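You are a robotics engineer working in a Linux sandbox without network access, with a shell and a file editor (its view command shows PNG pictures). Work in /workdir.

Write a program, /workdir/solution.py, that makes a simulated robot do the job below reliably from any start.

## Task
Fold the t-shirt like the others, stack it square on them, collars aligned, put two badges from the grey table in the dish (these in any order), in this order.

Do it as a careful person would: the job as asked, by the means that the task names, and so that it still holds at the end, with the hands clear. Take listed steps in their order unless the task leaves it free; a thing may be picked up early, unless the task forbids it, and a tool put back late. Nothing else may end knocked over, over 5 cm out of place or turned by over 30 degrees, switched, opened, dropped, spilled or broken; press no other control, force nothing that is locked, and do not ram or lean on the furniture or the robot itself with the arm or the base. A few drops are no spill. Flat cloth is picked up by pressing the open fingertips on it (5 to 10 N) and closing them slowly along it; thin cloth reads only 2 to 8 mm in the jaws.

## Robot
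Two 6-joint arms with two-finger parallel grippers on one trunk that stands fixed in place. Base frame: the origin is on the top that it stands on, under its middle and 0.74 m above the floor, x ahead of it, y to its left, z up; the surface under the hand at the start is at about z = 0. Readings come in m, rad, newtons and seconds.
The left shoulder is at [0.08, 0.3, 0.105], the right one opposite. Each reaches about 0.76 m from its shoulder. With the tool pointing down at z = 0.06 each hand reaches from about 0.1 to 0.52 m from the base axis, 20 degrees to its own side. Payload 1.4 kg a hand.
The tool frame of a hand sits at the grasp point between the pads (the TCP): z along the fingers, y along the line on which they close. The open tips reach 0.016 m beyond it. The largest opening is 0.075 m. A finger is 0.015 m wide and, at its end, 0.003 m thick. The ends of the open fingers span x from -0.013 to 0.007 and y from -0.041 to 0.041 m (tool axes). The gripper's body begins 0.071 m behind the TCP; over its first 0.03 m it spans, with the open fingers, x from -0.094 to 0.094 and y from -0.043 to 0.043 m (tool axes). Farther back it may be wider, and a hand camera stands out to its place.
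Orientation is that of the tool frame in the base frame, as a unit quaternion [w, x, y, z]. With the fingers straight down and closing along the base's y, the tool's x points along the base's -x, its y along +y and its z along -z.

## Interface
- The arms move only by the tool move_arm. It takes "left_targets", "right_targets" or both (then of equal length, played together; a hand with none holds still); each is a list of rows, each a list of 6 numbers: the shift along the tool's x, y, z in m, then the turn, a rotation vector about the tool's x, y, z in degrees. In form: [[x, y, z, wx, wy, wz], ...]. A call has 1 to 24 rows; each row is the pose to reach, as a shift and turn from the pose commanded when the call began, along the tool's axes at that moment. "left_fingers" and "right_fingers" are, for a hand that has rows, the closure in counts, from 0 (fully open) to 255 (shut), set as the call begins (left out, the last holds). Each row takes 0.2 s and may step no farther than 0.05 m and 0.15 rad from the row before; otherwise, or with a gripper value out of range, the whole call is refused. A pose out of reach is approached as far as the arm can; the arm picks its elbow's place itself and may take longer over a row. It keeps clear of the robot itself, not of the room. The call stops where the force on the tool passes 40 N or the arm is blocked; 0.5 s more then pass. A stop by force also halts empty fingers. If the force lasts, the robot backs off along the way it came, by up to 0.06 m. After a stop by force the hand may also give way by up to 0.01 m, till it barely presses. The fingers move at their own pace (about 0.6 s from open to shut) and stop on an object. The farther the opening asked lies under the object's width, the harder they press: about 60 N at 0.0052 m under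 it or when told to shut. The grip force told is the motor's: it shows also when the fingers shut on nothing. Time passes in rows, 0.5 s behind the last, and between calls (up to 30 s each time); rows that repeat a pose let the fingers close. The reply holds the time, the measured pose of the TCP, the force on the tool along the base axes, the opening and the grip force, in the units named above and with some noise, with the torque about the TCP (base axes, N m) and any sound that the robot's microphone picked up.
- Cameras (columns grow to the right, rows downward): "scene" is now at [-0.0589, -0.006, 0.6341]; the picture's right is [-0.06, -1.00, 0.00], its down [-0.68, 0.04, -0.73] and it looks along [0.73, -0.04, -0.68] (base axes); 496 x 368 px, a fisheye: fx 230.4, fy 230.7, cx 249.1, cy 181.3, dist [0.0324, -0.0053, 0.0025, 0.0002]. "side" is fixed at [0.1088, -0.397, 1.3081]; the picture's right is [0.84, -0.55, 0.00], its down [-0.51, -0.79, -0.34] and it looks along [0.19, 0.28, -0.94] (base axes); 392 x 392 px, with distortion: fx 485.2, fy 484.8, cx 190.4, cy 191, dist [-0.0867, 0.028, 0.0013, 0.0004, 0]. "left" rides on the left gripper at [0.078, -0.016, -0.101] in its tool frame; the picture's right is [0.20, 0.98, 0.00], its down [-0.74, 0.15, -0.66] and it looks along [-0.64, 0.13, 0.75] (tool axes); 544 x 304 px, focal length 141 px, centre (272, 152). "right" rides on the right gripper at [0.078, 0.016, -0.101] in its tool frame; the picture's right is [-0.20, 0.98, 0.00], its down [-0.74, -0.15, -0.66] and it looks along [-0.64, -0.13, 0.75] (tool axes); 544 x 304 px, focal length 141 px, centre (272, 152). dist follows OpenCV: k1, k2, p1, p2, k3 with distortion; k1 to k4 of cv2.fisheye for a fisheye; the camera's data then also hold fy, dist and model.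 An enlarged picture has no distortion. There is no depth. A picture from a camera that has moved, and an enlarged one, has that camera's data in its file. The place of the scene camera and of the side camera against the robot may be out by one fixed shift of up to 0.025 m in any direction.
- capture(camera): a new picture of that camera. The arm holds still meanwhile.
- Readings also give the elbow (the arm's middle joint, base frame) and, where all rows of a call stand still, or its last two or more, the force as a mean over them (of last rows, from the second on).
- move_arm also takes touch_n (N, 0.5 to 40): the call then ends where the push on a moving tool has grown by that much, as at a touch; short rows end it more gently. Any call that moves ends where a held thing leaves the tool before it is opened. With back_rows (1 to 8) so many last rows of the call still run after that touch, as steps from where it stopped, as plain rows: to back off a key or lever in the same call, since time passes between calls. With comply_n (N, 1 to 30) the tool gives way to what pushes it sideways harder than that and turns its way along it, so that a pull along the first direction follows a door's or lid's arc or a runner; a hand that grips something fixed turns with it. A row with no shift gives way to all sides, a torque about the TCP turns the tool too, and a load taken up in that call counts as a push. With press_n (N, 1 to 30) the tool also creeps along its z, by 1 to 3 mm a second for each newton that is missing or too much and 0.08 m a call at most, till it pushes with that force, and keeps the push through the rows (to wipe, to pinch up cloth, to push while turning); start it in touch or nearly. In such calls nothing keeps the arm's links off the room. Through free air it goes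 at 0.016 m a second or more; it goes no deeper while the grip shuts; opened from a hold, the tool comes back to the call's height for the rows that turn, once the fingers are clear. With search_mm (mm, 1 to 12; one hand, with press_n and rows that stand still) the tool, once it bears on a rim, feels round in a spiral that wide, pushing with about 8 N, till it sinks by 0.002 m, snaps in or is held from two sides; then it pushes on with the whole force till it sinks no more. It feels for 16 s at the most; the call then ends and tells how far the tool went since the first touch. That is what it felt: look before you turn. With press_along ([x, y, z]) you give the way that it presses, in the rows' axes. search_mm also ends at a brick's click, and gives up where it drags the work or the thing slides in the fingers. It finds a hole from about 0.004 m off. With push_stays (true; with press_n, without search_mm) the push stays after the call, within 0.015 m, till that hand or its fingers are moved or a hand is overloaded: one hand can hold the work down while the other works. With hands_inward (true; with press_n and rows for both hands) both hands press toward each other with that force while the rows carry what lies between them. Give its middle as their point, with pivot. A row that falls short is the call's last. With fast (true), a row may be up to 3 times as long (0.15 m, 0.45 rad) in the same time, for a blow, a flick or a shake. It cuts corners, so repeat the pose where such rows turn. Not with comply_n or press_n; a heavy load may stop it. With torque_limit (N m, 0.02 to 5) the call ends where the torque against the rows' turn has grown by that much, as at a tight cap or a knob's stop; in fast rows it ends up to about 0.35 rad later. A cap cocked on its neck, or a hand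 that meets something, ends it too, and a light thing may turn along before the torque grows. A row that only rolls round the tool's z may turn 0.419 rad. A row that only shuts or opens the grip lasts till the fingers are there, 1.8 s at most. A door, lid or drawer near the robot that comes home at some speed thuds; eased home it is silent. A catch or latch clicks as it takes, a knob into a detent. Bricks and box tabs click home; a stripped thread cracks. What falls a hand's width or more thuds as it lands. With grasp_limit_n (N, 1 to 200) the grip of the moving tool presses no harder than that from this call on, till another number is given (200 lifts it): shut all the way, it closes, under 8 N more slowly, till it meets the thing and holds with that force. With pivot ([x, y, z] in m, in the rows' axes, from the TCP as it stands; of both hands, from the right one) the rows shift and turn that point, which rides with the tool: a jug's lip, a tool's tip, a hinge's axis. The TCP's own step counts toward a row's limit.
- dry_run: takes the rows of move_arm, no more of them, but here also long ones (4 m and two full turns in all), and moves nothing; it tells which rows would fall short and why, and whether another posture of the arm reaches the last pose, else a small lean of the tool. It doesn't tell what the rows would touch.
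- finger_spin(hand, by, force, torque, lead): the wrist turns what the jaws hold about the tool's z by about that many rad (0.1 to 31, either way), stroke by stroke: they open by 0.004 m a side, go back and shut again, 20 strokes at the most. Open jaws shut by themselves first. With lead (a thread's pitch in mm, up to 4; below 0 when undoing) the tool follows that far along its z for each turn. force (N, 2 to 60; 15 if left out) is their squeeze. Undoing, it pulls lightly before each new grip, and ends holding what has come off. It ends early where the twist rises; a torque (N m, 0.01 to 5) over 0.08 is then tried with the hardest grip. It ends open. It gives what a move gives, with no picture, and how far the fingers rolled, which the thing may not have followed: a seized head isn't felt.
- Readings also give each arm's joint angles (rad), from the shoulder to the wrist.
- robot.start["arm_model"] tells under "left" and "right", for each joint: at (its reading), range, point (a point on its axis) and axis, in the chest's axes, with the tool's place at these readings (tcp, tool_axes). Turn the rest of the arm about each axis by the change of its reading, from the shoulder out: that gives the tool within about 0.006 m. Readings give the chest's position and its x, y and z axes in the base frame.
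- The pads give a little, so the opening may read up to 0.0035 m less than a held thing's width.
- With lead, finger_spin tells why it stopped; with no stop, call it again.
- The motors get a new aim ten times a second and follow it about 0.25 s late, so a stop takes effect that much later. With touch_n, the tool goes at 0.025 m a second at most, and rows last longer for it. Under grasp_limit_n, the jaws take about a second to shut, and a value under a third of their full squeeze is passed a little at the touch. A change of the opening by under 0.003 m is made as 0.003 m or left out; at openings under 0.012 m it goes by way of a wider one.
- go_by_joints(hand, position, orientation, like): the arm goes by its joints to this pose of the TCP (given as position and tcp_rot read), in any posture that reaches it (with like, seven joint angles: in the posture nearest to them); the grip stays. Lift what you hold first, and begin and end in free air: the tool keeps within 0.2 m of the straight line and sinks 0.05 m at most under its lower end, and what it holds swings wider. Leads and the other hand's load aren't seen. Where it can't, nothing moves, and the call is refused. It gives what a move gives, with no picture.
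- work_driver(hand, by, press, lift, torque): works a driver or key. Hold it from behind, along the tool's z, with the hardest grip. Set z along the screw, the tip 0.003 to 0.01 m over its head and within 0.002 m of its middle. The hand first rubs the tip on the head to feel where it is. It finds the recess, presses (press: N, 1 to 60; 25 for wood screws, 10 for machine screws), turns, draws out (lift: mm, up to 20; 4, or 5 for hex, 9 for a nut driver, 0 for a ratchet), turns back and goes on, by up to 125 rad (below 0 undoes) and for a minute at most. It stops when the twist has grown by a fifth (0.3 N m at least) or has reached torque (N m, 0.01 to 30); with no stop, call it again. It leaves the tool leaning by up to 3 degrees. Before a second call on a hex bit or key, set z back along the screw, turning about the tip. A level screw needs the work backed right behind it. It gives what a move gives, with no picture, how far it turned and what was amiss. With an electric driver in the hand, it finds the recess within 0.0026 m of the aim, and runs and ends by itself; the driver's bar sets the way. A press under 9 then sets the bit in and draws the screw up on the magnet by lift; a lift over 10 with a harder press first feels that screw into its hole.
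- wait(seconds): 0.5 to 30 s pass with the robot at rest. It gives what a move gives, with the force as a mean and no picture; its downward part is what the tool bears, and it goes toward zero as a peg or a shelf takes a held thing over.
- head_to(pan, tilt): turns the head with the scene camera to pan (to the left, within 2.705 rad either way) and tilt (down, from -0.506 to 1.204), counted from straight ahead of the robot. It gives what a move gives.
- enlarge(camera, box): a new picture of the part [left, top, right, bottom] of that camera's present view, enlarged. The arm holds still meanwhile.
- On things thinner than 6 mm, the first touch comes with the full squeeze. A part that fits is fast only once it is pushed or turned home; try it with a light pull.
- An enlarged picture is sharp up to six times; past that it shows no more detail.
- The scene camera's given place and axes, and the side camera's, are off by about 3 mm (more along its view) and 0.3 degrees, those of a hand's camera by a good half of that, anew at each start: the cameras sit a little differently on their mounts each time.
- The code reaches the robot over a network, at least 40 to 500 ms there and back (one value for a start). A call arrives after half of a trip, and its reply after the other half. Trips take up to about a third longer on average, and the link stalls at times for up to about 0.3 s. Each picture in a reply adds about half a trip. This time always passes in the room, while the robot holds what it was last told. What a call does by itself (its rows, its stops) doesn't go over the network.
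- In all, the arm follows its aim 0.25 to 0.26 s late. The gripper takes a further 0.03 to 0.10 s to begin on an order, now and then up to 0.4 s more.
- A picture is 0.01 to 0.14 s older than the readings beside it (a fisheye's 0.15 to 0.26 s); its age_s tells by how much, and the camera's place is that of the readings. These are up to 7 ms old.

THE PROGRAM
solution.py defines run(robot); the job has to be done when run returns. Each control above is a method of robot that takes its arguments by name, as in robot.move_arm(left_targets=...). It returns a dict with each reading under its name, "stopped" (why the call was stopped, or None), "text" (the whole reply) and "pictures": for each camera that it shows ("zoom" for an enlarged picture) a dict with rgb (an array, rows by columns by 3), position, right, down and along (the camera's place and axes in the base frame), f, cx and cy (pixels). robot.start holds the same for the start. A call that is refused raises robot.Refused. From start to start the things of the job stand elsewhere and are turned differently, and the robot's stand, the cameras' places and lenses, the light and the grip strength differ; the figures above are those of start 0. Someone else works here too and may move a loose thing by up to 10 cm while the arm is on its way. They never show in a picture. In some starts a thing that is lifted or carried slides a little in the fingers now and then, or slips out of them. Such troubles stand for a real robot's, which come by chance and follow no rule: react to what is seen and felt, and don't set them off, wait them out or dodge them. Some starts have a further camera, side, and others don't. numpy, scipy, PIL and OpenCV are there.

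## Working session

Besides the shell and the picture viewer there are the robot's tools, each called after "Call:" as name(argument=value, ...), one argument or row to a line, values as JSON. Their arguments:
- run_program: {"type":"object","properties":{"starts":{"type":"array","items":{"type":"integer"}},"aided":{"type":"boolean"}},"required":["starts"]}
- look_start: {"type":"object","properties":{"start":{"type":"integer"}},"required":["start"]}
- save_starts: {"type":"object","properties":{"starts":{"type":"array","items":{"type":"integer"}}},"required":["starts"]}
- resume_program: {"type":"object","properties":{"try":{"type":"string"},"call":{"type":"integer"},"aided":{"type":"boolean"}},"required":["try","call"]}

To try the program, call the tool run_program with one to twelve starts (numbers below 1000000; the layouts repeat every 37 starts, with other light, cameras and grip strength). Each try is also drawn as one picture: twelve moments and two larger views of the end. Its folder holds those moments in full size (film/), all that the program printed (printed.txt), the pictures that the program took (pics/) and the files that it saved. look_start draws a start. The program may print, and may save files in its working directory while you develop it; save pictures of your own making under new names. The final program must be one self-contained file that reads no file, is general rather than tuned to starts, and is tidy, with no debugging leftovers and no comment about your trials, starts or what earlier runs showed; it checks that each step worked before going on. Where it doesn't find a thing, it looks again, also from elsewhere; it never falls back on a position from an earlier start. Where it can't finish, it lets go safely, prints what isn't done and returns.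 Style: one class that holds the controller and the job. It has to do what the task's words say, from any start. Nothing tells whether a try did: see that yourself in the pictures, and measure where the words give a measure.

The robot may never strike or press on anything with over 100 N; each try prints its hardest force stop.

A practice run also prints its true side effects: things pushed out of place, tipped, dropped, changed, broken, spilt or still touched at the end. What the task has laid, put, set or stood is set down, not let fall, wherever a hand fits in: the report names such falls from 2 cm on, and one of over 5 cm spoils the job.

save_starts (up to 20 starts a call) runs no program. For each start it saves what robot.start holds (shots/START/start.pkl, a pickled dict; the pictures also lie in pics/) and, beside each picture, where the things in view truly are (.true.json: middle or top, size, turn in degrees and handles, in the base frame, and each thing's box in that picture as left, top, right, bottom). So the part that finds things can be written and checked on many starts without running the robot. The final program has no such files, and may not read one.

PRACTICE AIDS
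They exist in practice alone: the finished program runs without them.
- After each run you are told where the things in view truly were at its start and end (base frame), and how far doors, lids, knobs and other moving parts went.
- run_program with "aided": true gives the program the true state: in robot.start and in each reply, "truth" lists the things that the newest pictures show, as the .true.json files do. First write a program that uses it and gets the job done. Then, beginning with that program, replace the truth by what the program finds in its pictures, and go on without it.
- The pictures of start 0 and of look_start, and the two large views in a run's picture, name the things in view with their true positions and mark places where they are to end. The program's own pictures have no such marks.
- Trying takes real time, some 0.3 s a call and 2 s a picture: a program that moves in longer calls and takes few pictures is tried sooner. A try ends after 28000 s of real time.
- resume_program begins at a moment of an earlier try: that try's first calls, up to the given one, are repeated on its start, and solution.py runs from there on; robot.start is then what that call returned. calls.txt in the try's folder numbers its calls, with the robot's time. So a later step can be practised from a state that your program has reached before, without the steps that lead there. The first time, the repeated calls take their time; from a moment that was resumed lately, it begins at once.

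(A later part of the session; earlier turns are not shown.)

```bash
cd /workdir; cat src/c_vision.py src/d_things.py
```

```text
    def calibrate(self):
        """Find the head camera's shift from the bolt holes in the arms' foot plates."""
        pictures, pixels, places = [], [], []
        for side in (1, -1):
            place = np.array([PLATE_HOLES[0], side * PLATE_HOLES[1], 0.0])
            picture = self.close_up(rectangle(place, 0, 0.14, 0.14))
            grey = cv2.GaussianBlur(cv2.cvtColor(picture["rgb"], cv2.COLOR_RGB2GRAY), (0, 0), 1.5)
            bright = grey > np.mean(np.percentile(grey, [15, 60]))
            _, _, stats, centres = cv2.connectedComponentsWithStats(bright.astype(np.uint8))
            holes = [centre for (_, _, width, height, area), centre in zip(stats, centres)
                     if 40 < area < 500 and area > 0.6 * width * height and 0.6 < width / height < 1.6]
            if len(holes) == 4:
                pictures.append(picture)
                pixels.append(np.mean(holes, axis=0) + 0.5)
                places.append(place)

        def misfit(shift):
            errors = [project(picture, place - shift) - pixel for picture, pixel, place in zip(pictures, pixels, places)]
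            return np.concatenate([*errors, 100 * shift])

        self.camera_shift = self.camera_shift + optimize.least_squares(misfit, np.zeros(3)).x

    def find_table(self, pictures):
        """The table's far edge and its two ends, from pictures in which the arms hide different parts."""
        maps = [sample(picture, level(0)) for picture in pictures]
        masks = colours(pictures[0], level(0))
        ignored = morph(masks["cloth"] | masks["blue"], cv2.MORPH_DILATE, 0.02)
        rows, span = np.nonzero(MAP_X > 0.44)[0][::-1], np.abs(MAP_Y) < 0.35
        strength = edge_strength(maps[0][rows][:, span], ignored[rows][:, span])
        first = np.argmax(strength > min(0.07, 0.6 * strength.max()))
        self.table_far = MAP_X[rows[first + np.argmax(strength[first:first + 8])]]
        span = (MAP_X > -0.04) & (MAP_X < self.table_far)
        strength = np.mean([edge_strength(rgb[span].swapaxes(0, 1), ignored[span].T) for rgb in maps], axis=0)
        strength = np.sqrt(strength * (np.abs(MAP_Y) > 0.32))
        apart = int(TABLE_LENGTH / CELL)
        near = ndimage.maximum_filter1d(strength, 15)
        left = np.argmax(near[:-apart] + near[apart:] + 0.3 * (strength[:-apart] + strength[apart:]))
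        self.table_left, self.table_right = MAP_Y[left], MAP_Y[left + apart]

    def find_pile(self, masks, camera, near=None):
        """The pile's (x, y, yaw), with the yaw pointing from the collar to the fold."""
        cloth = solid(masks["cloth"], 0.004) & (GRID[..., 0] < self.table_far + 0.08)
        depth = cv2.distanceTransform(cloth.astype(np.uint8), cv2.DIST_L2, 5) * CELL
        if near is not None:
            depth[np.linalg.norm(GRID - near[:2], axis=-1) > 0.15] = 0
        seeds = []
        while depth.max() > 0.05 and len(seeds) < 16:
            peak = GRID[np.unravel_index(np.argmax(depth), depth.shape)]
            seeds += seeds_at(camera, peak, PILE)
            depth[np.linalg.norm(GRID - peak, axis=-1) < 0.1] = 0
        if not seeds:
            raise RuntimeError("the pile was not found")
        pose = fit_box(cloth, camera, PILE, seeds)[0]
        top = seen_on_table(camera, rectangle(pose, pose[2], 0.9 * PILE[0], 0.9 * PILE[1]) + PILE[2] * Z)
        marks = masks["print"] & filled(top)
        towards_fold = GRID[marks].mean(0) - top.mean(0)[:2] if marks.any() else np.zeros(2)
        fits = [fit_box(cloth, camera, PILE, [pose + [0, 0, quarter * np.pi / 2]]) for quarter in range(4)]
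        return max(fits, key=lambda fit: fit[1] + 10 * towards_fold @ heading(fit[0][2])[:2])

    def find_boxes(self, mask, camera, size):
        """Poses of the things of this size and colour on the table, the clearest first."""
        far, right, _ = seen_on_table(camera, np.array([self.table_far - 0.008, self.table_right + 0.008, size[2]]))
        within = (GRID[..., 0] < far) & (GRID[..., 1] < 0.25) & (GRID[..., 1] > right)
        found = []
        for blob in blobs(morph(mask & within, cv2.MORPH_CLOSE, 0.06 * size[0] + 0.002)):
            blob = filled(GRID[blob])
            if 0.5 < blob.sum() * CELL ** 2 / (size[0] * size[1]) < 3.5:
                found.append(fit_box(blob, camera, size, seeds_at(camera, GRID[blob].mean(0), size)))
        return [pose for pose, quality in sorted(found, key=lambda fit: -fit[1]) if quality > 0.6
                and pose[0] < self.table_far and pose[1] > self.table_right]

    def survey(self):
        """Calibrate, find the table and the pile, and choose the planning frame."""
        self.call("head_to", pan=0.0, tilt=HEAD_TILT)
        self.mirror = 1
        self.park(FRONT, FRONT)
        self.scene()
        self.calibrate()
        pictures = [self.keep('survey', self.scene())]
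        for stance in ((ACROSS, FRONT), (FRONT, ACROSS)):
            self.park(*stance)
            pictures.append(self.keep('survey', self.scene()))
        self.find_table(pictures)
        masks = united([colours(picture, level(0)) for picture in pictures])
        pile, quality = self.find_pile(masks, pictures[0]["position"])
        self.note('survey', self.camera_shift, self.table_far, self.table_left, self.table_right, pile, quality)
        if pile[1] < 0:
            self.mirror = -self.mirror
            self.table_left, self.table_right = -self.table_right, -self.table_left
        self.pile = pile * [1, self.mirror, self.mirror]
        self.middle = max(float(np.clip(self.pile[1] - 0.38, -0.05, -0.02)), self.table_right + 0.41)
        self.look_at_pile(anew=True)

    def look_at_pile(self, anew=False):
        """Measure the pile near where it is thought to be."""
        views = []
        for left in [BEHIND if self.pile[1] > 0.38 else FRONT] + [ACROSS] * int(self.pile[1] > 0.33):
            self.park(left if left != BEHIND or self.table_left > 0.67 else FRONT)
            picture = self.keep('pile', self.close_up(rectangle(self.pile, 0, 0.42, 0.42) + 0.04 * Z))
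            views.append(colours(picture, level(0)))
        masks, camera = united(views), picture["position"]
        if anew:
            pose, quality = self.find_pile(masks, camera, self.pile)
        else:
            size = (*PILE[:2], PILE[2] + PACKAGE_HEIGHT * self.stacked)
            shifts = [np.r_[reach * heading(angle)[:2], 0] for reach in (0.03, 0.08) for angle in np.arange(5) * 1.26]
            pose, quality = fit_box(solid(masks["cloth"], 0.004), camera, size, [self.pile + shift for shift in shifts])
        self.note('pile seen', pose, quality, self.slabs())
        if quality < 0.3:
            raise RuntimeError("the pile was not seen clearly")
        self.pile = np.array([*pose[:2], wrap(pose[2])])
        return self.pile

    # ---------------------------------------------------------------- the dish and the badges

    def look_at_things(self):
        """Poses of the dish and of the badges on the table, and how many badges lie in the dish."""
        red = blue = np.zeros(GRID.shape[:2], bool)
        region = rectangle([0.29, self.table_right / 2 + 0.11], 0, 0.66, 0.26 - self.table_right)
        for right in (ASIDE, FRONT, ACROSS, BEHIND):
            self.park(FRONT, right)
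            picture = self.keep('things', self.close_up(region))
            masks, camera = colours(picture, level(0)), picture["position"]
            red, blue = red | masks["red"], blue | masks["blue"]
            dishes = self.find_boxes(blue, camera, DISH)
            if dishes:
                self.dish_yaw = dishes[0][2] = self.dish_yaw + wrap(2 * (dishes[0][2] - self.dish_yaw)) / 2
                within = box_shadow(camera, dishes[0], DISH, -0.006)
                badges = self.find_boxes(red & ~within, camera, BADGE)
                marked = morph(red & within, cv2.MORPH_CLOSE, 0.012).sum() * CELL ** 2 / (BADGE[0] * BADGE[1])
                placed = int(marked > 0.4) + int(marked > 1.45)
                self.note('things', dishes[0], [b.round(3).tolist() for b in badges], marked, self.things())
                if len(badges) + placed >= 2:
                    return dishes[0], [self.look_at_badge(badge) for badge in badges], placed
        raise RuntimeError("the dish and the two badges were not all found")

    def look_at_badge(self, badge):
        """The badge's pose from a closer picture, if that shows it."""
        picture = self.close_up(rectangle(badge, 0, 0.2, 0.2))
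        found = self.find_boxes(colours(picture, level(0))["red"], picture["position"], BADGE)
        return next((pose for pose in found if distance(pose, badge) < 0.015), badge)

    def plan_carry(self, thing, goals, holds):
        """The right hand's poses to take a thing and to set it down at one of the goals.

        A hold is (x, y, closing direction, cost) in the thing's own frame.
        """
        choices = []
        for goal, hold, turn, tilt in itertools.product(goals, holds, (0, np.pi), np.arange(-5, 6) * 0.125):
            poses = []
            for place in thing, goal:
                x, y, closing = compose(place, np.array(hold[:3]))
                poses.append((np.array([x, y, TIPS]), about(Z, closing + turn - np.pi / 2) @ about(Y, tilt) @ DOWN))
            (first, first_margin), (last, last_margin) = (self.joints("right", *pose) for pose in poses)
            raised = min(self.joints("right", point + 0.04 * Z, rotation)[1] for point, rotation in poses)
            near = min(self.wrist_radius("right", *pose) for pose in poses)
            twist = wrap(goal[2] - thing[2]) - (last[0] - first[0]) - (first[5] - last[5])
            if min(first_margin, last_margin, raised) > 0.08 and near > 0.165 and abs(twist) < 2:
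                choices.append((hold[3] + abs(tilt) + 0.05 * (abs(first[5]) + abs(last[5])), poses))
        for _, (take, put) in sorted(choices, key=lambda choice: choice[0])[:12]:
            if self.feasible({"right": self.route("right", take) + self.low_way(take, put, 0.04) + [put]}):
                return take, put
        raise RuntimeError("the hand cannot reach the thing and its place")

    def low_way(self, take, put, lift):
        """Poses round the right arm's base that keep a carried thing level, a little above the table."""
        ends = [np.r_[distance(point, self.base("right")), self.azimuth("right", point), point[2] + lift]
                for point, _ in (take, put)]
        rolls = [self.joints("right", *pose)[0] @ [1, 0, 0, 0, 0, -1] for pose in (take, put)]
        turn = Rotation.from_matrix(put[1] @ take[1].T).as_rotvec()[2]
        turn += 2 * np.pi * np.round((rolls[1] - rolls[0] - turn) / (2 * np.pi))
        return [(self.polar("right", *ends[0] + (ends[1] - ends[0]) * share), about(Z, turn * share) @ take[1])
                for share in np.linspace(0, 1, 5)]

    def lower(self, pose):
        """Bring the right hand down to a pose, stopping at a touch; whether it got there."""
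        for rise, options in (0.03, {"speed": 0.15}), *[(0.0, {"speed": 0.04, "touch_n": 14})] * 2:
            try:
                self.move({"right": [self.shifted("right", rise * Z, pose)]}, **options)
            except RuntimeError:
                self.note('touched', self.info('right'))
            if self.position("right")[2] < pose[0][2] + 0.008:
                return True
        return False

    def carry(self, take, put, widths, floor=0.0):
        """Take a thing whose width lies between these two, and set it down; whether all went well."""
        dish = widths[0] < 0.01
        rise = 0.006 * dish - 0.003 * (not dish)
        self.travel({"right": self.shifted("right", 0.05 * Z, take)}, opening=0.04 if dish else FULL_OPENING, height=0.1)
        done = self.lower(self.shifted("right", rise * Z, take))
        if done:
            self.stay(["right"], 1, opening=0.0)
            self.note('took', self.info('right'))
            done = widths[0] < self.gap("right") < widths[1]
        if done:
            rise = self.position("right")[2] - TIPS
            try:
                self.move({"right": self.low_way(take, put, rise + (0.028 if dish else 0.04))}, speed=0.15)
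                self.keep('carried', self.close_up(rectangle(put[0], 0, 0.3, 0.3)))
            except RuntimeError as error:
                self.note(error)
                done = False
            done = done and self.gap("right") > widths[0]
            self.lower(self.shifted("right", (rise + floor) * Z, put) if done else
                       self.reachable("right", at_height(self.position("right"), TIPS + rise), self.rotation("right")))
            self.note('put', self.info('right'))
        self.stay(["right"], 1, opening=min(self.gap("right") + (0.025 if dish else 0.01), FULL_OPENING))
        self.move({"right": [self.shifted("right", 0.07 * Z)]}, speed=0.15)
        return done

    def carry_dish(self, dish, goal):
        holds = [(*(DISH[side % 2] / 2 - 0.005) * heading(side * np.pi / 2)[:2], side * np.pi / 2, 0.15 * (1 - side % 2))
                 for side in range(4)]
        if self.carry(*self.plan_carry(dish, [goal], holds), (0.0003, 0.015)):
            self.dish_yaw = goal[2]

    def carry_badge(self, badge, goals, floor=0.0):
        holds = [(0, 0, np.pi / 2, 0.0), (0, 0, 0.0, 0.6)]
        return self.carry(*self.plan_carry(badge, goals, holds), (0.025, 0.066), floor)

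    def free_place(self, thing, size, others):
        """The nearest spot beside the work area where a thing is clear of the others' (place, radius)."""
        spots = GRID[::3, ::3].reshape(-1, 2)
        x, y = spots.T
        radius = np.linalg.norm(spots - self.base("right")[:2], axis=1)
        free = (radius > 0.21) & (radius < 0.45) & (x > 0.0) & (x < self.table_far - 0.05)
        free &= y > self.table_right + 0.035 + 0.05 * size[0]
        for place, reach in others:
            free &= np.linalg.norm(spots - place[:2], axis=1) > reach + size[0] / 2
        intrusion = np.maximum(y + size[0] / 2 + 0.01 - (self.middle - WORK_WIDTH / 2), 0)
        return spots[np.argmin(np.where(free, np.linalg.norm(spots - thing[:2], axis=1) + 10 * intrusion, np.inf))]

    def in_the_way(self, thing, size):
        corners = rectangle(thing, thing[2], *size[:2])
        return corners[:, 1].max() > self.middle - WORK_WIDTH / 2 + 0.02 and corners[:, 0].max() > 0.11

    def clear_table(self):
        """Set the badges and the dish aside where they are in the shirt's way."""
        for _ in range(9):
            dish, badges, _ = self.look_at_things()
            crowded = self.in_the_way(dish, DISH)
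            berth = self.free_place(np.array([0.2, dish[1]]), DISH, []) if crowded else dish
            movers = [badge for badge in badges
                      if self.in_the_way(badge, BADGE) or crowded and distance(badge, berth) < 0.11]
            if movers:
                others = [(badge, 0.065) for badge in badges if badge is not movers[0]]
                spot = self.free_place(movers[0], BADGE, others + [(dish, 0.09), (berth, 0.09)])
                self.carry_badge(movers[0], [np.r_[spot, yaw] for yaw in (0, np.pi)])
            elif crowded:
                if self.dish_home is None:
                    self.dish_home = dish
                self.carry_dish(dish, np.r_[berth, dish[2] - wrap(4 * dish[2]) / 4])
            else:
                return
        raise RuntimeError("the table could not be cleared")

    def return_dish(self):
        """Put the dish back where it stood."""
        for _ in range(6):
            dish, badges, _ = self.look_at_things()
            home = self.dish_home
            if home is None or distance(dish, home) < 0.02 and abs(wrap(dish[2] - home[2])) < 0.2:
                self.dish_home = None
                return
            blocking = [badge for badge in badges if distance(badge, home) < 0.1]
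            if blocking:
                others = [(badge, 0.065) for badge in badges if badge is not blocking[0]]
                spot = self.free_place(blocking[0], BADGE, others + [(dish, 0.09), (home, 0.09)])
                self.carry_badge(blocking[0], [np.r_[spot, yaw] for yaw in (0, np.pi)])
            else:
                self.carry_dish(dish, home)
        raise RuntimeError("the dish did not get back to its place")

    def put_badges(self):
        """Set the badges in the dish, side by side."""
        for _ in range(8):
            dish, badges, placed = self.look_at_things()
            if not badges:
                return
            spot = dish[:2] + (-0.024 if placed else 0.024) * heading(dish[2])[:2]
            self.carry_badge(badges[0], [np.r_[spot, dish[2] + yaw] for yaw in (np.pi / 2, -np.pi / 2)], floor=0.006)
        raise RuntimeError("the badges did not get into the dish")
```

```bash
cd /workdir; cat src/e_pile.py src/h_fold.py src/dev_tail.py src/x4.py; cat dev/ed.py dev/pick.py dev/seq.py
```

```text
    # ---------------------------------------------------------------- the pile

    @staticmethod
    def strokes():
        """The arcs along which two fingertips can steer the pile, in the pile's own frame.

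        Each has the fingers' (x, y, direction of push), the pile's poses on the way, and a cost.
        """
        contacts, courses, costs = [], [], []
        for side, slant, bend in itertools.product(range(4), np.arange(-4, 5) * 0.1,
                                                   (0, 0.8, -0.8, 1.8, -1.8, 3, -3, 5, -5, 7, -7)):
            normal, depth = side * np.pi / 2, PILE[side % 2] / 2 + PILE_MARGIN
            offset = -depth * np.tan(slant) - 0.006 * bend
            if abs(offset) < 0.052:
                contact = np.clip(offset, -0.044, 0.044) * heading(normal + np.pi / 2) - (depth + 0.004) * heading(normal)
                turns = bend * 0.02 * np.arange(23)
                steps = 0.02 * np.exp(1j * (normal + slant + (turns[1:] + turns[:-1]) / 2))
                course = np.r_[0, np.cumsum(steps)]
                contacts.append([*contact[:2], normal])
                courses.append(np.c_[course.real, course.imag, turns])
                costs.append(slant ** 2 + 0.003 * bend ** 2)
        return np.array(contacts), np.array(courses), np.array(costs)

    def can_push(self, piles, contacts, blocked):
        """Along each course of the pile, up to where the table is free and the hand has room."""
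        rim = np.array([[x, y, 0] for x in (-1, 0, 1) for y in (-1, 0, 1) if x or y])
        free = piles[..., 0] < self.table_far - 0.09
        for point in rim * (np.array(PILE) / 2 + PILE_MARGIN):
            column, row = np.moveaxis(cells(compose(piles, point)).astype(int), -1, 0)
            free &= ~blocked[np.clip(row, 0, len(MAP_X) - 1), np.clip(column, 0, len(MAP_Y) - 1)]
        free[..., :2] = True
        x, y, normal = np.moveaxis(compose(piles, compose(contacts, np.array([-0.044, 0, 0]))), -1, 0)
        base = self.base("left")
        radius, azimuth = np.hypot(x - base[0], y - base[1]), np.arctan2(y - base[1], x - base[0])
        free &= y + 0.052 < self.table_left
        free &= (radius > 0.165) & (radius < 0.53) & (np.abs(wrap(normal - azimuth + np.pi)) < 1.93)
        free &= (x > 0.075) | (y > 0.45)
        return np.logical_and.accumulate(free, axis=-1)

    def plan_push(self, goal, slack, blocked, banned):
        """The first stroke (contact, course) of the shortest series that takes the pile to the goal."""
        contacts, courses, costs = self.strokes()
        states, firsts, spent = self.pile[None], None, np.zeros(1)
        for _ in range(6):
            piles = compose(states[:, None, None], courses)
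            possible = self.can_push(piles, contacts[:, None], blocked)
            possible[..., 0] = False
            if firsts is None:
                possible[:, [any(np.allclose(contact, ban, atol=0.02) for ban in banned) for contact in contacts]] = False
            state, stroke, step = np.nonzero(possible)
            if not len(state):
                break
            states, spent = piles[possible], spent[state] + costs[stroke] + 0.02 * step
            firsts = np.c_[stroke, step] if firsts is None else firsts[state]
            errors = np.c_[states[:, :2] - goal[:2], wrap(states[:, 2] - goal[2])]
            misses = np.linalg.norm(errors / slack, axis=1)
            if misses.min() < 0.7:
                stroke, step = firsts[np.argmin(np.where(misses < 0.7, misses + spent, np.inf))]
                return contacts[stroke], courses[stroke, :step + 1]
            order = np.argsort(np.linalg.norm(errors * [1, 1, 0.15], axis=1) + 0.03 * spent)[:40000]
            distinct = np.unique(np.round(states[order] / [0.03, 0.03, 0.25]), axis=0, return_index=True)[1]
            kept = order[np.sort(distinct)[:120]]
            states, firsts, spent = states[kept], firsts[kept], spent[kept]
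        raise RuntimeError("no way was found to slide the pile")

    def push_pile(self, contact, course):
        """Push with both fingertips against one side, their straight edges ahead; False if the arm cannot."""
        places = compose(compose(self.pile, course), contact)
        places = places[np.unique(np.linspace(0, len(places) - 1, 7).astype(int))]

        def touching(place, back=0.0):
            forward, across = heading(place[2]), heading(place[2] + np.pi / 2)
            for lean in np.arange(0.1, -0.16, -0.05):
                point, rotation = self.gripping("left", at_height(place, TIPS) - back * forward, across,
                                                lean * forward - Z, forward)
                if self.wall_gap("left", point, rotation) > 0.005 and self.wrist_radius("left", point, rotation) > 0.165:
                    break
            return point + (0.04 * abs(rotation[2, 1]) + 0.008) * Z, rotation

        start, end = touching(places[0], 0.02), touching(places[-1], 0.015)
        above = self.shifted("left", 0.07 * Z, start)
        path = [touching(place) for place in places]
        if not self.feasible({"left": self.route("left", above) + [start] + path + [end]}):
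            return False
        self.note('push', contact, course[-1], [self.wrist_angles('left', *path[k]).round(2).tolist() for k in (0, -1)])
        self.travel({"left": above}, opening=FULL_OPENING)
        self.move({"left": [start]}, speed=0.1)
        if self.position("left")[2] > start[0][2] + 0.012:
            self.move({"left": [above]})
            return True
        self.note(self.info('left'))
        self.move({"left": path}, speed=0.1)
        self.note(self.info('left'))
        self.pile = compose(self.pile, course[-1])
        self.move({"left": [end, self.shifted("left", 0.08 * Z, end)]})
        return True

    def shift_pile(self, goal, slack, keep_off=None):
        """Bring the pile to within the slack (x, y, yaw) of a pose, looking after each stroke."""
        blocked = (GRID[..., 1] > self.table_left + 0.01) | (GRID[..., 0] < 0.0)
        blocked |= (GRID[..., 0] < 0.105) & (GRID[..., 1] < 0.41)
        if keep_off is not None:
            blocked |= keep_off
        for _ in range(9):
            pile = self.look_at_pile()
            if np.linalg.norm(np.r_[pile[:2] - goal[:2], wrap(pile[2] - goal[2])] / slack) < 1:
                return
            if self.pile_home is None:
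                self.pile_home = pile
            banned = []
            while True:
                contact, course = self.plan_push(goal, slack, blocked, banned)
                if self.push_pile(contact, course):
                    break
                self.note('banned', contact)
                banned.append(contact)
        raise RuntimeError("the pile did not get to its place")

    # ---------------------------------------------------------------- folding

    def fold_side(self, pose, side):
        """Turn one side of the flat shirt over its middle, by the sleeve and the hem's corner."""
        local = in_frame(pose, GRID[self.look_at_shirt()["cloth"]]) * [1, side]
        upper = local[local[:, 0] > 0.2]
        corner = corner_near(local, HALF_SHIRT[0], np.array([-1, 1]), 0.1)
        if corner is None or not len(upper) or upper[:, 1].max() < 0.14:
            raise RuntimeError("the shirt does not lie flat any more")
        spots = np.array([hold_at(upper, upper[np.argmax(upper @ [0.6, 1])])[:2], corner + [0.022, -0.012]])
        own = HANDS[side < 0]
        for hands, tilts in (((own, OTHER[own]), (0.45, 0.62)), ((OTHER[own], own), (0.45, 0.0))):
            grips, swings = {}, {}
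            for hand, spot, tilt, lean in zip(hands, spots, tilts, (0.35, 0.0)):
                place = on_table(pose, spot * [1, side])
                closing = self.azimuth(hand, at_height(place, 0)) + np.pi / 2
                try:
                    point, rotation = grips[hand] = self.table_grip(hand, np.r_[place, closing], tilt)
                except RuntimeError:
                    break
                radius = spot[1] - FOLD_LINE
                shift = -side * (2 * radius - 0.02) * heading(pose[2] + np.pi / 2) + 0.008 * Z
                swings[hand] = [self.reachable(hand, point + shift * (1 - np.cos(angle)) / 2 + 0.7 * radius * np.sin(angle) * Z,
                                               about(heading(pose[2]), side * lean * angle / np.pi) @ rotation)
                                for angle in np.linspace(0, np.pi, 7)[1:]]
            if len(swings) == 2 and self.feasible({hand: path + swings[hand] for hand, path in self.approach(grips).items()}):
                self.note('side', side, hands, spots)
                self.pinch(grips)
                self.move(swings, speed=0.15)
                self.check_hold()
                self.release()
                return
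            self.note('no side', hands, self.state['text'][-200:])
        raise RuntimeError("the hands cannot reach the shirt's side")

    def fold_in_half(self):
        """Lift the shoulders of the folded strip and lay them on its hem."""
        shirt = self.look_at_shirt(0.008)["cloth"]
        middle, yaw, length, width = self.measure_folded(shirt)
        along = heading(yaw)
        local = in_frame(np.r_[middle[:2], yaw], GRID[shirt])
        self.note('strip', middle, yaw, length, width, [np.percentile(local[np.abs(local[:, 0] - u) < 0.01, 1], [1, 99]).round(3).tolist() for u in (-0.16, -0.08, 0, 0.08, 0.15)])
        edge = middle + min(length / 2 - 0.018, (self.table_far - 0.018 - middle[0]) / along[0]) * along
        span = min(width, 0.19) - 0.035
        self.pinch(self.corner_grips(edge + (TIPS + 0.002) * Z, yaw, span, (0.7, 0.7)))
        span += 0.008
        self.carry_cloth([self.corner_grips(edge + z * Z, yaw, span, (0.6, 0.6), forward) for z, forward in ((0.12, 0.3), (0.25, 0.7))])
        hem = np.percentile(in_frame(np.r_[middle[:2], yaw], GRID[self.see_shirt(0.008)["cloth"]])[:, 0], 0.5)
        self.note('hem', hem)
        self.carry_cloth([self.corner_grips(middle + (hem + length - 0.435 + ahead) * along + z * Z, yaw, span, (lean, lean), forward)
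                          for ahead, z, lean, forward in ((0.17, 0.2, 0.5, 0.9), (0.07, 0.125, 0.45, 1.0), (0.0, 0.06, 0.4, 1.0))])
        self.release(back=0.03)

    def lies_folded(self):
        """Whether the shirt lies on the table folded like those on the pile."""
        view = self.look_at_shirt(0.012)
        middle, yaw, length, width = self.measure_folded(view["cloth"])
        fill = area(view["cloth"]) / length / width
        self.note('folded', middle, yaw, length, width, fill, area(view["print"]), view["print"].any() and in_frame(np.r_[middle[:2], yaw], GRID[view["print"]].mean(0)), view["creases"], self.shirt(), self.calls)
        return 0.19 < length < 0.26 and 0.15 < width < 0.22 and fill > 0.85 and area(view["print"]) > 0.003

    def make_room(self):
        """Slide the pile aside if the spread shirt would reach it."""
        pile = self.look_at_pile()
        spread = morph(shirt_shape(np.array([self.hem_line() - 0.02, self.middle, 0.0])), cv2.MORPH_DILATE, 0.012)
        if area(spread & filled(rectangle(pile, pile[2], *np.add(PILE[:2], 2 * PILE_MARGIN)))) > 0.001:
            self.shift_pile(np.array([0.28, min(self.middle + 0.335, self.table_left - 0.19), 0.0]), [0.03, 0.02, 0.2])

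    def fold_shirt(self):
        self.make_room()
        self.clear_table()
        pose = self.unfold()
        self.note('unfolded', self.calls)
        for side in -1, 1:
            self.fold_side(pose, side)
        self.fold_in_half()
        if not self.lies_folded():
            raise RuntimeError("the folded shirt is not neat")

    def stack_shirt(self):
        keep_off = morph(self.look_at_shirt(0.012)["cloth"], cv2.MORPH_DILATE, 0.02)
        self.shift_pile(np.array([0.365, np.clip(self.table_left - 0.235, 0.22, 0.27), 0.0]), [0.03, 0.03, 0.25], keep_off)
        self.note('stacking', self.calls)
        self.stack()
        self.look_at_pile()

    def return_pile(self):
        if self.pile_home is not None:
            self.shift_pile(self.pile_home, [0.025, 0.025, 0.25])

import time, pickle
class Dev(ShirtJob):
    def __init__(self,robot):
        super().__init__(robot);self.t0=time.time();self.n=0
        if 'left_position' not in self.state: self.call('wait',seconds=0.5)
        self.calls=0
    def call(self,control,**a):
        self.calls=getattr(self,'calls',0)+1
        return super().call(control,**a)
    def note(self,*a):
        a=[np.round(x,3).tolist() if isinstance(x,(np.ndarray,float,np.floating)) else x for x in a]
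        with open('log.txt','a') as f: print('[%5.0f|%5.0f|%3d]'%(self.state['time_s'],time.time()-self.t0,self.calls),*a,file=f)
    def info(self,h):
        s=self.state;r=self.real(h)
        return '%s p%s f%s gap%.4f'%(h[0],self.position(h).round(3).tolist(),s[r+'_force'],s[r+'_finger_gap'])
    def true(self,name): return [t for t in self.state.get('truth',[]) if t['name']==name]
    def memory(self): return {k:v for k,v in self.__dict__.items() if k not in('robot','state','t0','n','calls')}
    def keep(self,tag,pic,**extra):
        self.n+=1
        cv2.imwrite('k%02d_%s.jpg'%(self.n,tag),pic['rgb'][:,:,::-1],[1,92])
        pickle.dump((dict(pic),{k:v for k,v in self.state.items() if k!='pictures'},self.memory(),extra),open('k%02d_%s.pkl'%(self.n,tag),'wb'))
        return pic
    def slabs(self):
        T=sorted(self.true('folded yellow t-shirt'),key=lambda t:t['centre'][2]);m=self.mirror
        return [(t['centre'][0],m*t['centre'][1],round(m*float(wrap(np.radians(t['yaw']-90))),2)) for t in T]
    def shirt(self):
        T=self.true('yellow t-shirt')
        return T and (np.array(T[0]['own_corners']+[T[0]['neck']])*[1,self.mirror,1]).round(2).tolist()
    def things(self):
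        m=self.mirror
        return [(t['name'][0],t['centre'][0],m*t['centre'][1],t['centre'][2],round(m*float(wrap(np.radians(t['yaw']))),2)) for t in self.true('dish')+self.true('badge')]
def run(robot):
    c=Dev(robot);c.rounds=7
    try:
        c.survey();c.fold_shirt();c.stack_shirt();c.note('stacked',c.shirt(),c.slabs());c.return_pile();c.note('back',c.shirt(),c.slabs());c.return_dish();c.put_badges();c.park();c.note('done',c.things())
    except RuntimeError as e: c.note('failed',e)
import re
def sub(f,old,new,n=1):
    s=open('/workdir/src/'+f).read();assert old in s,(f,old[:60]);open('/workdir/src/'+f,'w').write(s.replace(old,new) if n==0 else s.replace(old,new,n))
def func(f,name,new):
    """replace a def (method or function) by new text"""
    s=open('/workdir/src/'+f).read()
    m=re.search(r'^( *)(@staticmethod\n *)?def %s\(.*?(?=^\1(?:def |@)|\Z)'%name,s,re.S|re.M);assert m,name
    old=m.group(0);tail=old[len(old.rstrip('\n')):]
    open('/workdir/src/'+f,'w').write(s[:m.start()]+(new.strip('\n')+tail if new else '')+s[m.end():])
#!/usr/bin/env python3
# pick.py out cols run start:k ... : large top views
from lib import *
out,N,run=sys.argv[1],int(sys.argv[2]),sys.argv[3];Z=float(os.environ.get('Z',1.6));ims=[]
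for a in sys.argv[4:]:
    s,k=a.split(':');f=glob.glob('/workdir/runs/%s_start%s/k%02d_*.pkl'%(run,s,int(k)))[0]
    pic,st,mem,_=load(f)
    g=np.stack(np.meshgrid(np.arange(0.62,0.08,-0.002/Z),np.arange(mem['middle']+0.3,mem['middle']-0.3,-0.002/Z),indexing='ij'),-1)
    im=S.sample(pic,np.dstack([g,np.full(g.shape[:2],0.004)]));im=np.ascontiguousarray(np.clip(im*(150/max(np.median(im),40)),0,255).astype(np.uint8))
    px=lambda p:(int((mem['middle']+0.3-p[1])/0.002*Z),int((0.62-p[0])/0.002*Z))
    T=[t for t in st.get('truth',[]) if t['name']=='yellow t-shirt']
    if T:
        for k_,p in enumerate(T[0]['own_corners']+[T[0]['neck']]):
            q=px(np.array(p)*[1,mem['mirror'],1]);cv2.circle(im,q,3,(255,0,0),-1);cv2.putText(im,'0123n'[k_]+' %d'%(p[2]*1000),(q[0]+3,q[1]-3),0,0.4,(255,0,0),1)
    for x in np.arange(0.1,0.62,0.1): cv2.putText(im,'-%.1f'%x,(0,px([x,0])[1]+4),0,0.35,(0,0,0),1)
    ims.append(label(im,a))
show(ims,N,out)
#!/usr/bin/env python3
# seq.py out tag dirs... : top views of kept pictures, a row per try
from lib import *
out,tag=sys.argv[1:3];N=int(os.environ.get('N',8));Z=float(os.environ.get('Z',0.7));ims=[];F=int(os.environ.get('F',0))
for d in sys.argv[3:]:
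    row=[]
    for f in sorted(glob.glob('/workdir/'+d+'/k*_%s.pkl'%tag),key=lambda f:int(os.path.basename(f)[1:].split('_')[0]))[F:][:N]:
        pic,st,mem,_=load(f);im=S.sample(pic,S.level(0.004)).astype(np.uint8)
        T=[t for t in st.get('truth',[]) if t['name']=='yellow t-shirt']
        im=np.ascontiguousarray(im[30:320,255:615]);im=cv2.resize(np.clip(im*(150/max(np.median(im),40)),0,255).astype(np.uint8),None,fx=Z,fy=Z,interpolation=cv2.INTER_AREA)
        if T:
            for k,p in enumerate(T[0]['own_corners']+[T[0]['neck']]):
                q=((S.cells(np.array(p)*[1,mem['mirror'],1])-[255,30])*Z).astype(int);cv2.putText(im,'0123n'[k],(q[0]-4,q[1]+4),0,0.4,(255,0,0),1)
        row.append(label(im,d.split('start')[-1]+' '+os.path.basename(f)[:3]))
    if row: ims+=row+[row[0]*0]*(N-len(row))
show(ims,N,out)
```

```bash
cd /workdir; for s in 2 20; do echo == $s; tail -n 9 runs/042_start$s/log.txt | cut -c1-700; done; echo == 9; grep -n -B2 -A4 "short" runs/042_start9/log.txt | cut -c1-600 | tail -20; echo == 0; tail -n 14 runs/042_start0/log.txt | cut -c1-600
```

```text
== 2
right_gripper_force: 0.0
right_joint angles: [0.656, 0.843, 0.0, 0.899, 1.171, 2.014, 0.281]
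right_elbow: [0.2319, -0.1668, 0.2799]
left joints allow a turn about the tool's z of: [2.094, -2.094]
right joints allow a turn about the tool's z of: [1.745, 0.0]
chest position: [-0.0001, 0.0, 0.1051]
chest axes: [[1.0, 0.0, 0.0], [0.0, 1.0, 0.0], [0.0, 0.0, 1.0]]
head pan, tilt: [-0.002, 0.85]
[  187| 1087|108] failed the arm fell short
== 20
right_gripper_force: 0.1
right_joint angles: [0.798, 0.845, 0.0, 0.73, 1.419, 2.082, 0.583]
right_elbow: [0.2123, -0.144, 0.28]
left joints allow a turn about the tool's z of: [2.094, 0.0]
right joints allow a turn about the tool's z of: [1.396, 0.0]
chest position: [0.0001, -0.0, 0.1049]
chest axes: [[1.0, 0.0, 0.0], [0.0, 1.0, 0.0], [0.0, 0.0, 1.0]]
head pan, tilt: [0.002, 0.85]
[  200| 1148|124] failed the arm fell short
== 9
--
91-[  216| 1331|148] flat? [0.149, -0.03, -0.062] 0.01 0.998 0.0
92-[  216| 1332|149] pair [0.179, 0.107, -0.062] [0.162, -0.17, -0.062] hem True 149
93:[  221| 1338|152] short hed as far as the arm can: row 1 (row 1: the arm would meet the other arm; short by 0.017 m and 0.0 rad)
94-left joints allow a turn about the tool's z of: [0.0, -2.793]
95-right joints allow a turn about the tool's z of: [2.793, -1.571]
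96-chest position: [0.0001, 0.0, 0.105]
97-chest axes: [[1.0, 0.0, 0.0], [0.0, 1.0, 0.0], [0.0, 0.0, 1.0]]
98-head pan, tilt: [0.002, 0.848]
99-stops so far: 1, the hardest at 40 N
100:[  221| 1338|152] trouble the arm fell short
101:[  222| 1339|154] short ht_joint angles: [1.038, -0.267, 0.0, 2.044, 1.367, 1.571, -0.475]
102-right_elbow: [0.035, -0.3431, 0.3601]
103-left joints allow a turn about the tool's z of: [0.0, -2.793]
104-right joints allow a turn about the tool's z of: [2.793, -1.571]
105-chest position: [0.0001, 0.0, 0.105]
--
107-head pan, tilt: [0.002, 0.848]
108-stops so far: 1, the hardest at 40 N
109:[  222| 1339|154] failed the arm fell short
== 0
[  225| 1241|148] unfolded 148
[  225| 1243|150] side -1 ('right', 'left') [[0.325, 0.14], [0.121, 0.134]]
[  238| 1318|155] pinch r p[0.408, -0.204, 0.024] f[-2.7, -1.7, 8.2] gap0.0022 l p[0.208, -0.194, 0.027] f[-1.0, 3.4, 4.7] gap0.0037
[  251| 1412|162] side 1 ('left', 'right') [[0.359, 0.156], [0.091, 0.157]]
[  261| 1458|167] pinch l p[0.459, 0.083, 0.019] f[-5.8, 1.4, 6.1] gap0.0033 r p[0.192, 0.108, 0.03] f[0.3, -2.0, 7.6] gap0.0026
[  275| 1576|173] strip [0.319, -0.082, 0.0] -0.01 0.34 0.195 [[-0.028, 0.089], [-0.061, 0.095], [-0.092, 0.096], [-0.09, 0.097], [-0.059, 0.096]]
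[  289| 1634|178] pinch l p[0.472, -0.02, 0.021] f[-1.8, 1.3, 4.7] gap0.0040 r p[0.466, -0.152, 0.022] f[-0.4, 0.0, 6.8] gap0.0000
[  294| 1664|182] pinch r p[0.468, -0.152, 0.022] f[1.7, -0.4, 6.1] gap0.0022
[  297| 1685|184] hem 0.005
[  307| 1725|190] folded [0.324, -0.083, 0.0] 0.0 0.204 0.201 0.927 0.006 [0.046, 0.021] 0.08299999684095383 [[0.4, -0.1, 0.02], [0.35, -0.04, 0.03], [0.3, -0.0, 0.02], [0.36, -0.19, 0.0], [0.24, -0.05, 0.0]] 190
[  316| 1736|195] pile seen [0.35, 0.474, 0.378] 0.975 []
[  316| 1736|196] push [0.021, 0.102, 4.712] [-0.055, -0.191, -0.36] [[0.0, 0.0, 1.16], [-0.02, -0.1, 1.36]]
[  320| 1739|197] stop l p[0.337, 0.584, 0.129] f[-3.8, -3.5, -2.3] gap0.0748
[  320| 1739|197] failed the arm stopped: stopped in row 14 (left hand): the arm was blocked (forearm on something outside); the commanded pose is now the measured one
```

```bash
cd /workdir; tail -n 5 runs/042_start2/calls.txt | cut -c1-400; tail -n 4 runs/042_start0/calls.txt | cut -c1-400; ls runs/042_start0 runs/042_start0/film | head -120 | tr '\n' ' '
```

```text
104 175.3 s move_arm
105 181.1 s move_arm
106 184.0 s move_arm
107 185.8 s move_arm
108 187.0 s move_arm
194 315.5 s move_arm
195 315.8 s enlarge
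196 316.3 s dry_run
197 320.2 s move_arm
runs/042_start0: calls.txt film film.png k01_survey.jpg k01_survey.pkl k02_survey.jpg k02_survey.pkl k03_survey.jpg k03_survey.pkl k04_pile.jpg k04_pile.pkl k05_pile.jpg k05_pile.pkl k06_pile.jpg k06_pile.pkl k07_pile.jpg k07_pile.pkl k08_things.jpg k08_things.pkl k09_carried.jpg k09_carried.pkl k10_things.jpg k10_things.pkl k11_carried.jpg k11_carried.pkl k12_things.jpg k12_things.pkl k13_shirt.jpg k13_shirt.pkl k14_shirt.jpg k14_shirt.pkl k15_hang.jpg k15_hang.pkl k16_shirt.jpg k16_shirt.pkl k17_hang.jpg k17_hang.pkl k18_shirt.jpg k18_shirt.pkl k19_hang.jpg k19_hang.pkl k20_hang.jpg k20_hang.pkl k21_hang.jpg k21_hang.pkl k22_shirt.jpg k22_shirt.pkl k23_hang.jpg k23_hang.pkl k24_shirt.jpg k24_shirt.pkl k25_shirt.jpg k25_shirt.pkl k26_shirt.jpg k26_shirt.pkl k27_shirt.jpg k27_shirt.pkl k28_shirt.jpg k28_shirt.pkl k29_shirt.jpg k29_shirt.pkl k30_shirt.jpg k30_shirt.pkl k31_pile.jpg k31_pile.pkl k32_pile.jpg k32_pile.pkl log.txt pics printed.txt solution.py  runs/042_start0/film: 00_0s.png 01_8s.png 02_34s.png 03_53s.png 04_74s.png 05_92s.png 06_127s.png 07_153s.png 08_181s.png 09_212s.png 10_270s.png 11_320s.png 
```

View /workdir/runs/042_start0/film/11_320s.png

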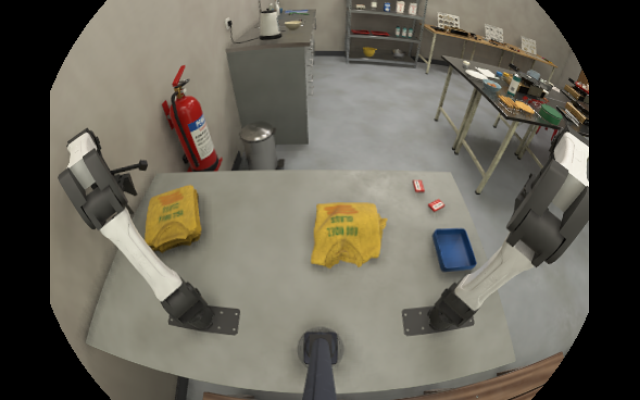

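```bash
cd /workdir; grep -n "short" -A12 runs/042_start2/log.txt | tail -16 | cut -c1-300; grep -n "pinch\|side" runs/042_start2/log.txt | tail -3; grep -n "pinch\|side" runs/042_start20/log.txt | tail -3;  head -3 runs/042_start0/log.txt | cut -c1-300; cat dev/lib.py; cat dev/fake.py | head -60
```

```text
48-[  162|  924| 93] laid l p[0.186, 0.082, 0.033] f[2.7, -2.3, 1.5] gap0.0036 r p[0.186, -0.187, 0.036] f[2.1, 1.9, 0.9] gap0.0016
49-[  167|  946| 98] flat? [0.157, -0.043, 0.041] -0.002 0.998 0.0
50-[  167|  946| 98] seen 0.129 0.0 0.0 0.02800000086426735
51-[  167|  946| 98] unfolded 98
52-[  167|  948|100] side -1 ('right', 'left') [[0.325, 0.167], [0.037, 0.138]]
53-[  181| 1019|105] pinch r p[0.493, -0.195, 0.016] f[-3.9, -0.8, 6.1] gap0.0034 l p[0.202, -0.185, 0.028] f[1.3, -1.2, 5.9] gap0.0034
54:[  187| 1087|108] short : 0.0284
55-right_gripper_force: 0.0
56-right_joint angles: [0.656, 0.843, 0.0, 0.899, 1.171, 2.014, 0.281]
57-right_elbow: [0.2319, -0.1668, 0.2799]
58-left joints allow a turn about the tool's z of: [2.094, -2.094]
59-right joints allow a turn about the tool's z of: [1.745, 0.0]
60-chest position: [-0.0001, 0.0, 0.1051]
61-chest axes: [[1.0, 0.0, 0.0], [0.0, 1.0, 0.0], [0.0, 0.0, 1.0]]
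62-head pan, tilt: [-0.002, 0.85]
63:[  187| 1087|108] failed the arm fell short
44:[  150|  828| 87] pinch l p[0.214, -0.201, 0.027] f[0.0, -3.2, 6.1] gap0.0040 r p[0.477, -0.221, 0.017] f[-3.1, -0.1, 0.8] gap0.0018
52:[  167|  948|100] side -1 ('right', 'left') [[0.325, 0.167], [0.037, 0.138]]
53:[  181| 1019|105] pinch r p[0.493, -0.195, 0.016] f[-3.9, -0.8, 6.1] gap0.0034 l p[0.202, -0.185, 0.028] f[1.3, -1.2, 5.9] gap0.0034
43:[  162|  929|103] pinch l p[0.183, -0.203, 0.028] f[-0.9, -5.3, 7.0] gap0.0029 r p[0.42, -0.197, 0.016] f[0.0, 0.4, 1.6] gap0.0017
51:[  180| 1043|116] side -1 ('right', 'left') [[0.329, 0.22], [0.049, 0.143]]
52:[  193| 1098|121] pinch r p[0.416, -0.263, 0.015] f[-0.9, 0.7, -0.1] gap0.0023 l p[0.14, -0.169, 0.027] f[0.1, 1.2, 4.4] gap0.0032
[   11|   11| 12] survey [-0.004, 0.001, -0.015] 0.596 0.684 -0.51 [0.352, 0.473, 0.323] 0.775
[   20|   18| 17] pile seen [0.35, 0.474, 0.379] 0.975 []
[   29|   25| 21] pile seen [0.351, 0.474, 0.381] 0.975 []
import sys,pickle,glob,os,numpy as np,cv2,importlib.util
sp=importlib.util.spec_from_file_location('sol','/workdir/solution.py');S=importlib.util.module_from_spec(sp);sp.loader.exec_module(S)
def load(f): return pickle.load(open(f,'rb'))
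def show(ims,cols,out='a',q=88):
    ims=[np.clip(i,0,255).astype(np.uint8) for i in ims];H=max(i.shape[0] for i in ims);W=max(i.shape[1] for i in ims)
    ims=[np.pad(i,((0,H-i.shape[0]),(0,W-i.shape[1]),(0,0))) for i in ims]
    while len(ims)%cols: ims.append(ims[0]*0)
    cv2.imwrite('/workdir/v/%s.jpg'%out,np.vstack([np.hstack(ims[i:i+cols]) for i in range(0,len(ims),cols)])[:,:,::-1],[1,q])
def label(im,t):
    im=np.ascontiguousarray(np.clip(im,0,255).astype(np.uint8));cv2.putText(im,str(t),(3,13),0,0.45,(255,255,255));return im
def job(state,mem=None):
    class R: start=state;Refused=KeyError
    c=S.ShirtJob(R);c.note=lambda *a:None;c.keep=lambda t,p,**k:p
    if mem: c.__dict__.update(mem)
    return c
# kinematic stand-in for the robot, to catch plain coding errors offline
from lib import *
from scipy.spatial.transform import Rotation as Rot
class Fake:
    Refused=KeyError
    def __init__(s,start):
        s.start=dict(start);s.st={k:v for k,v in start.items() if k.startswith(('left_','right_'))};s.st.update(time_s=0,text='',stopped=None);s.n=0
    def move_arm(s,**a):
        for h in S.HANDS:
            if h+'_targets' in a:
                rows=np.array(a[h+'_targets']);assert 1<=len(rows)<=24
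                k=3 if a.get('fast') else 1
                prev=np.zeros(6)
                for r in rows:
                    assert np.linalg.norm(r[:3]-prev[:3])<=0.05*k+1e-6,(r,prev)
                    assert (Rot.from_rotvec(r[3:],degrees=True)*Rot.from_rotvec(prev[3:],degrees=True).inv()).magnitude()<=0.15*k+1e-6
                    prev=r
                w,x,y,z=s.st[h+'_tcp_rot'];R=Rot.from_quat([x,y,z,w])
                s.st[h+'_position']=(np.array(s.st[h+'_position'])+R.apply(r[:3])).tolist()
                x,y,z,w=(R*Rot.from_rotvec(r[3:],degrees=True)).as_quat();s.st[h+'_tcp_rot']=[w,x,y,z]
                if h+'_fingers' in a: s.st[h+'_finger_gap']=max(0.003,0.075*(1-a[h+'_fingers']/255))
                n=len(rows)
        s.st['time_s']+=0.2*n+0.5
        return dict(s.st)
    def dry_run(s,**a):
        for v in a.values(): assert len(v)<=24
        return {'text':'ok'}
```

```bash
cd /workdir/dev; N=8 python3 seq.py a shirt runs/042_start{1,4,34,23,25,21,9}; for s in 1 4 34 23 25 21 9; do echo $s $(grep -o "pair.*True\|trouble.*" ../runs/042_start$s/log.txt | sed 's/pair \[.*\] //; s/ True//' | tr '\n' ';'); done
```

```text
1 new left;trouble the fingers caught no cloth;new left;trouble the fingers caught no cloth;new left;new right;
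4 new left;new right;new left;new right;trouble the cloth slipped out of the fingers;new left;
34 new left;new right;side;new left;new right;new left;
23 new left;new right;new left;new right;hem;side;
25 new left;new right;hem;new left;new right;new left;trouble the arm stopped: stopped in row 3 (left hand): the held thing left the tool; the commanded pose is now the measured one;
21 new left;new right;side;new left;new right;hem;
9 new left;new right;sleeves;hem;hem;trouble the arm stopped: stopped in row 1 (left hand): the force on the tool passed its limit at 40 N (the readings are from after the stop); the commanded pose is now the measured one;hem;trouble the arm fell short;
```

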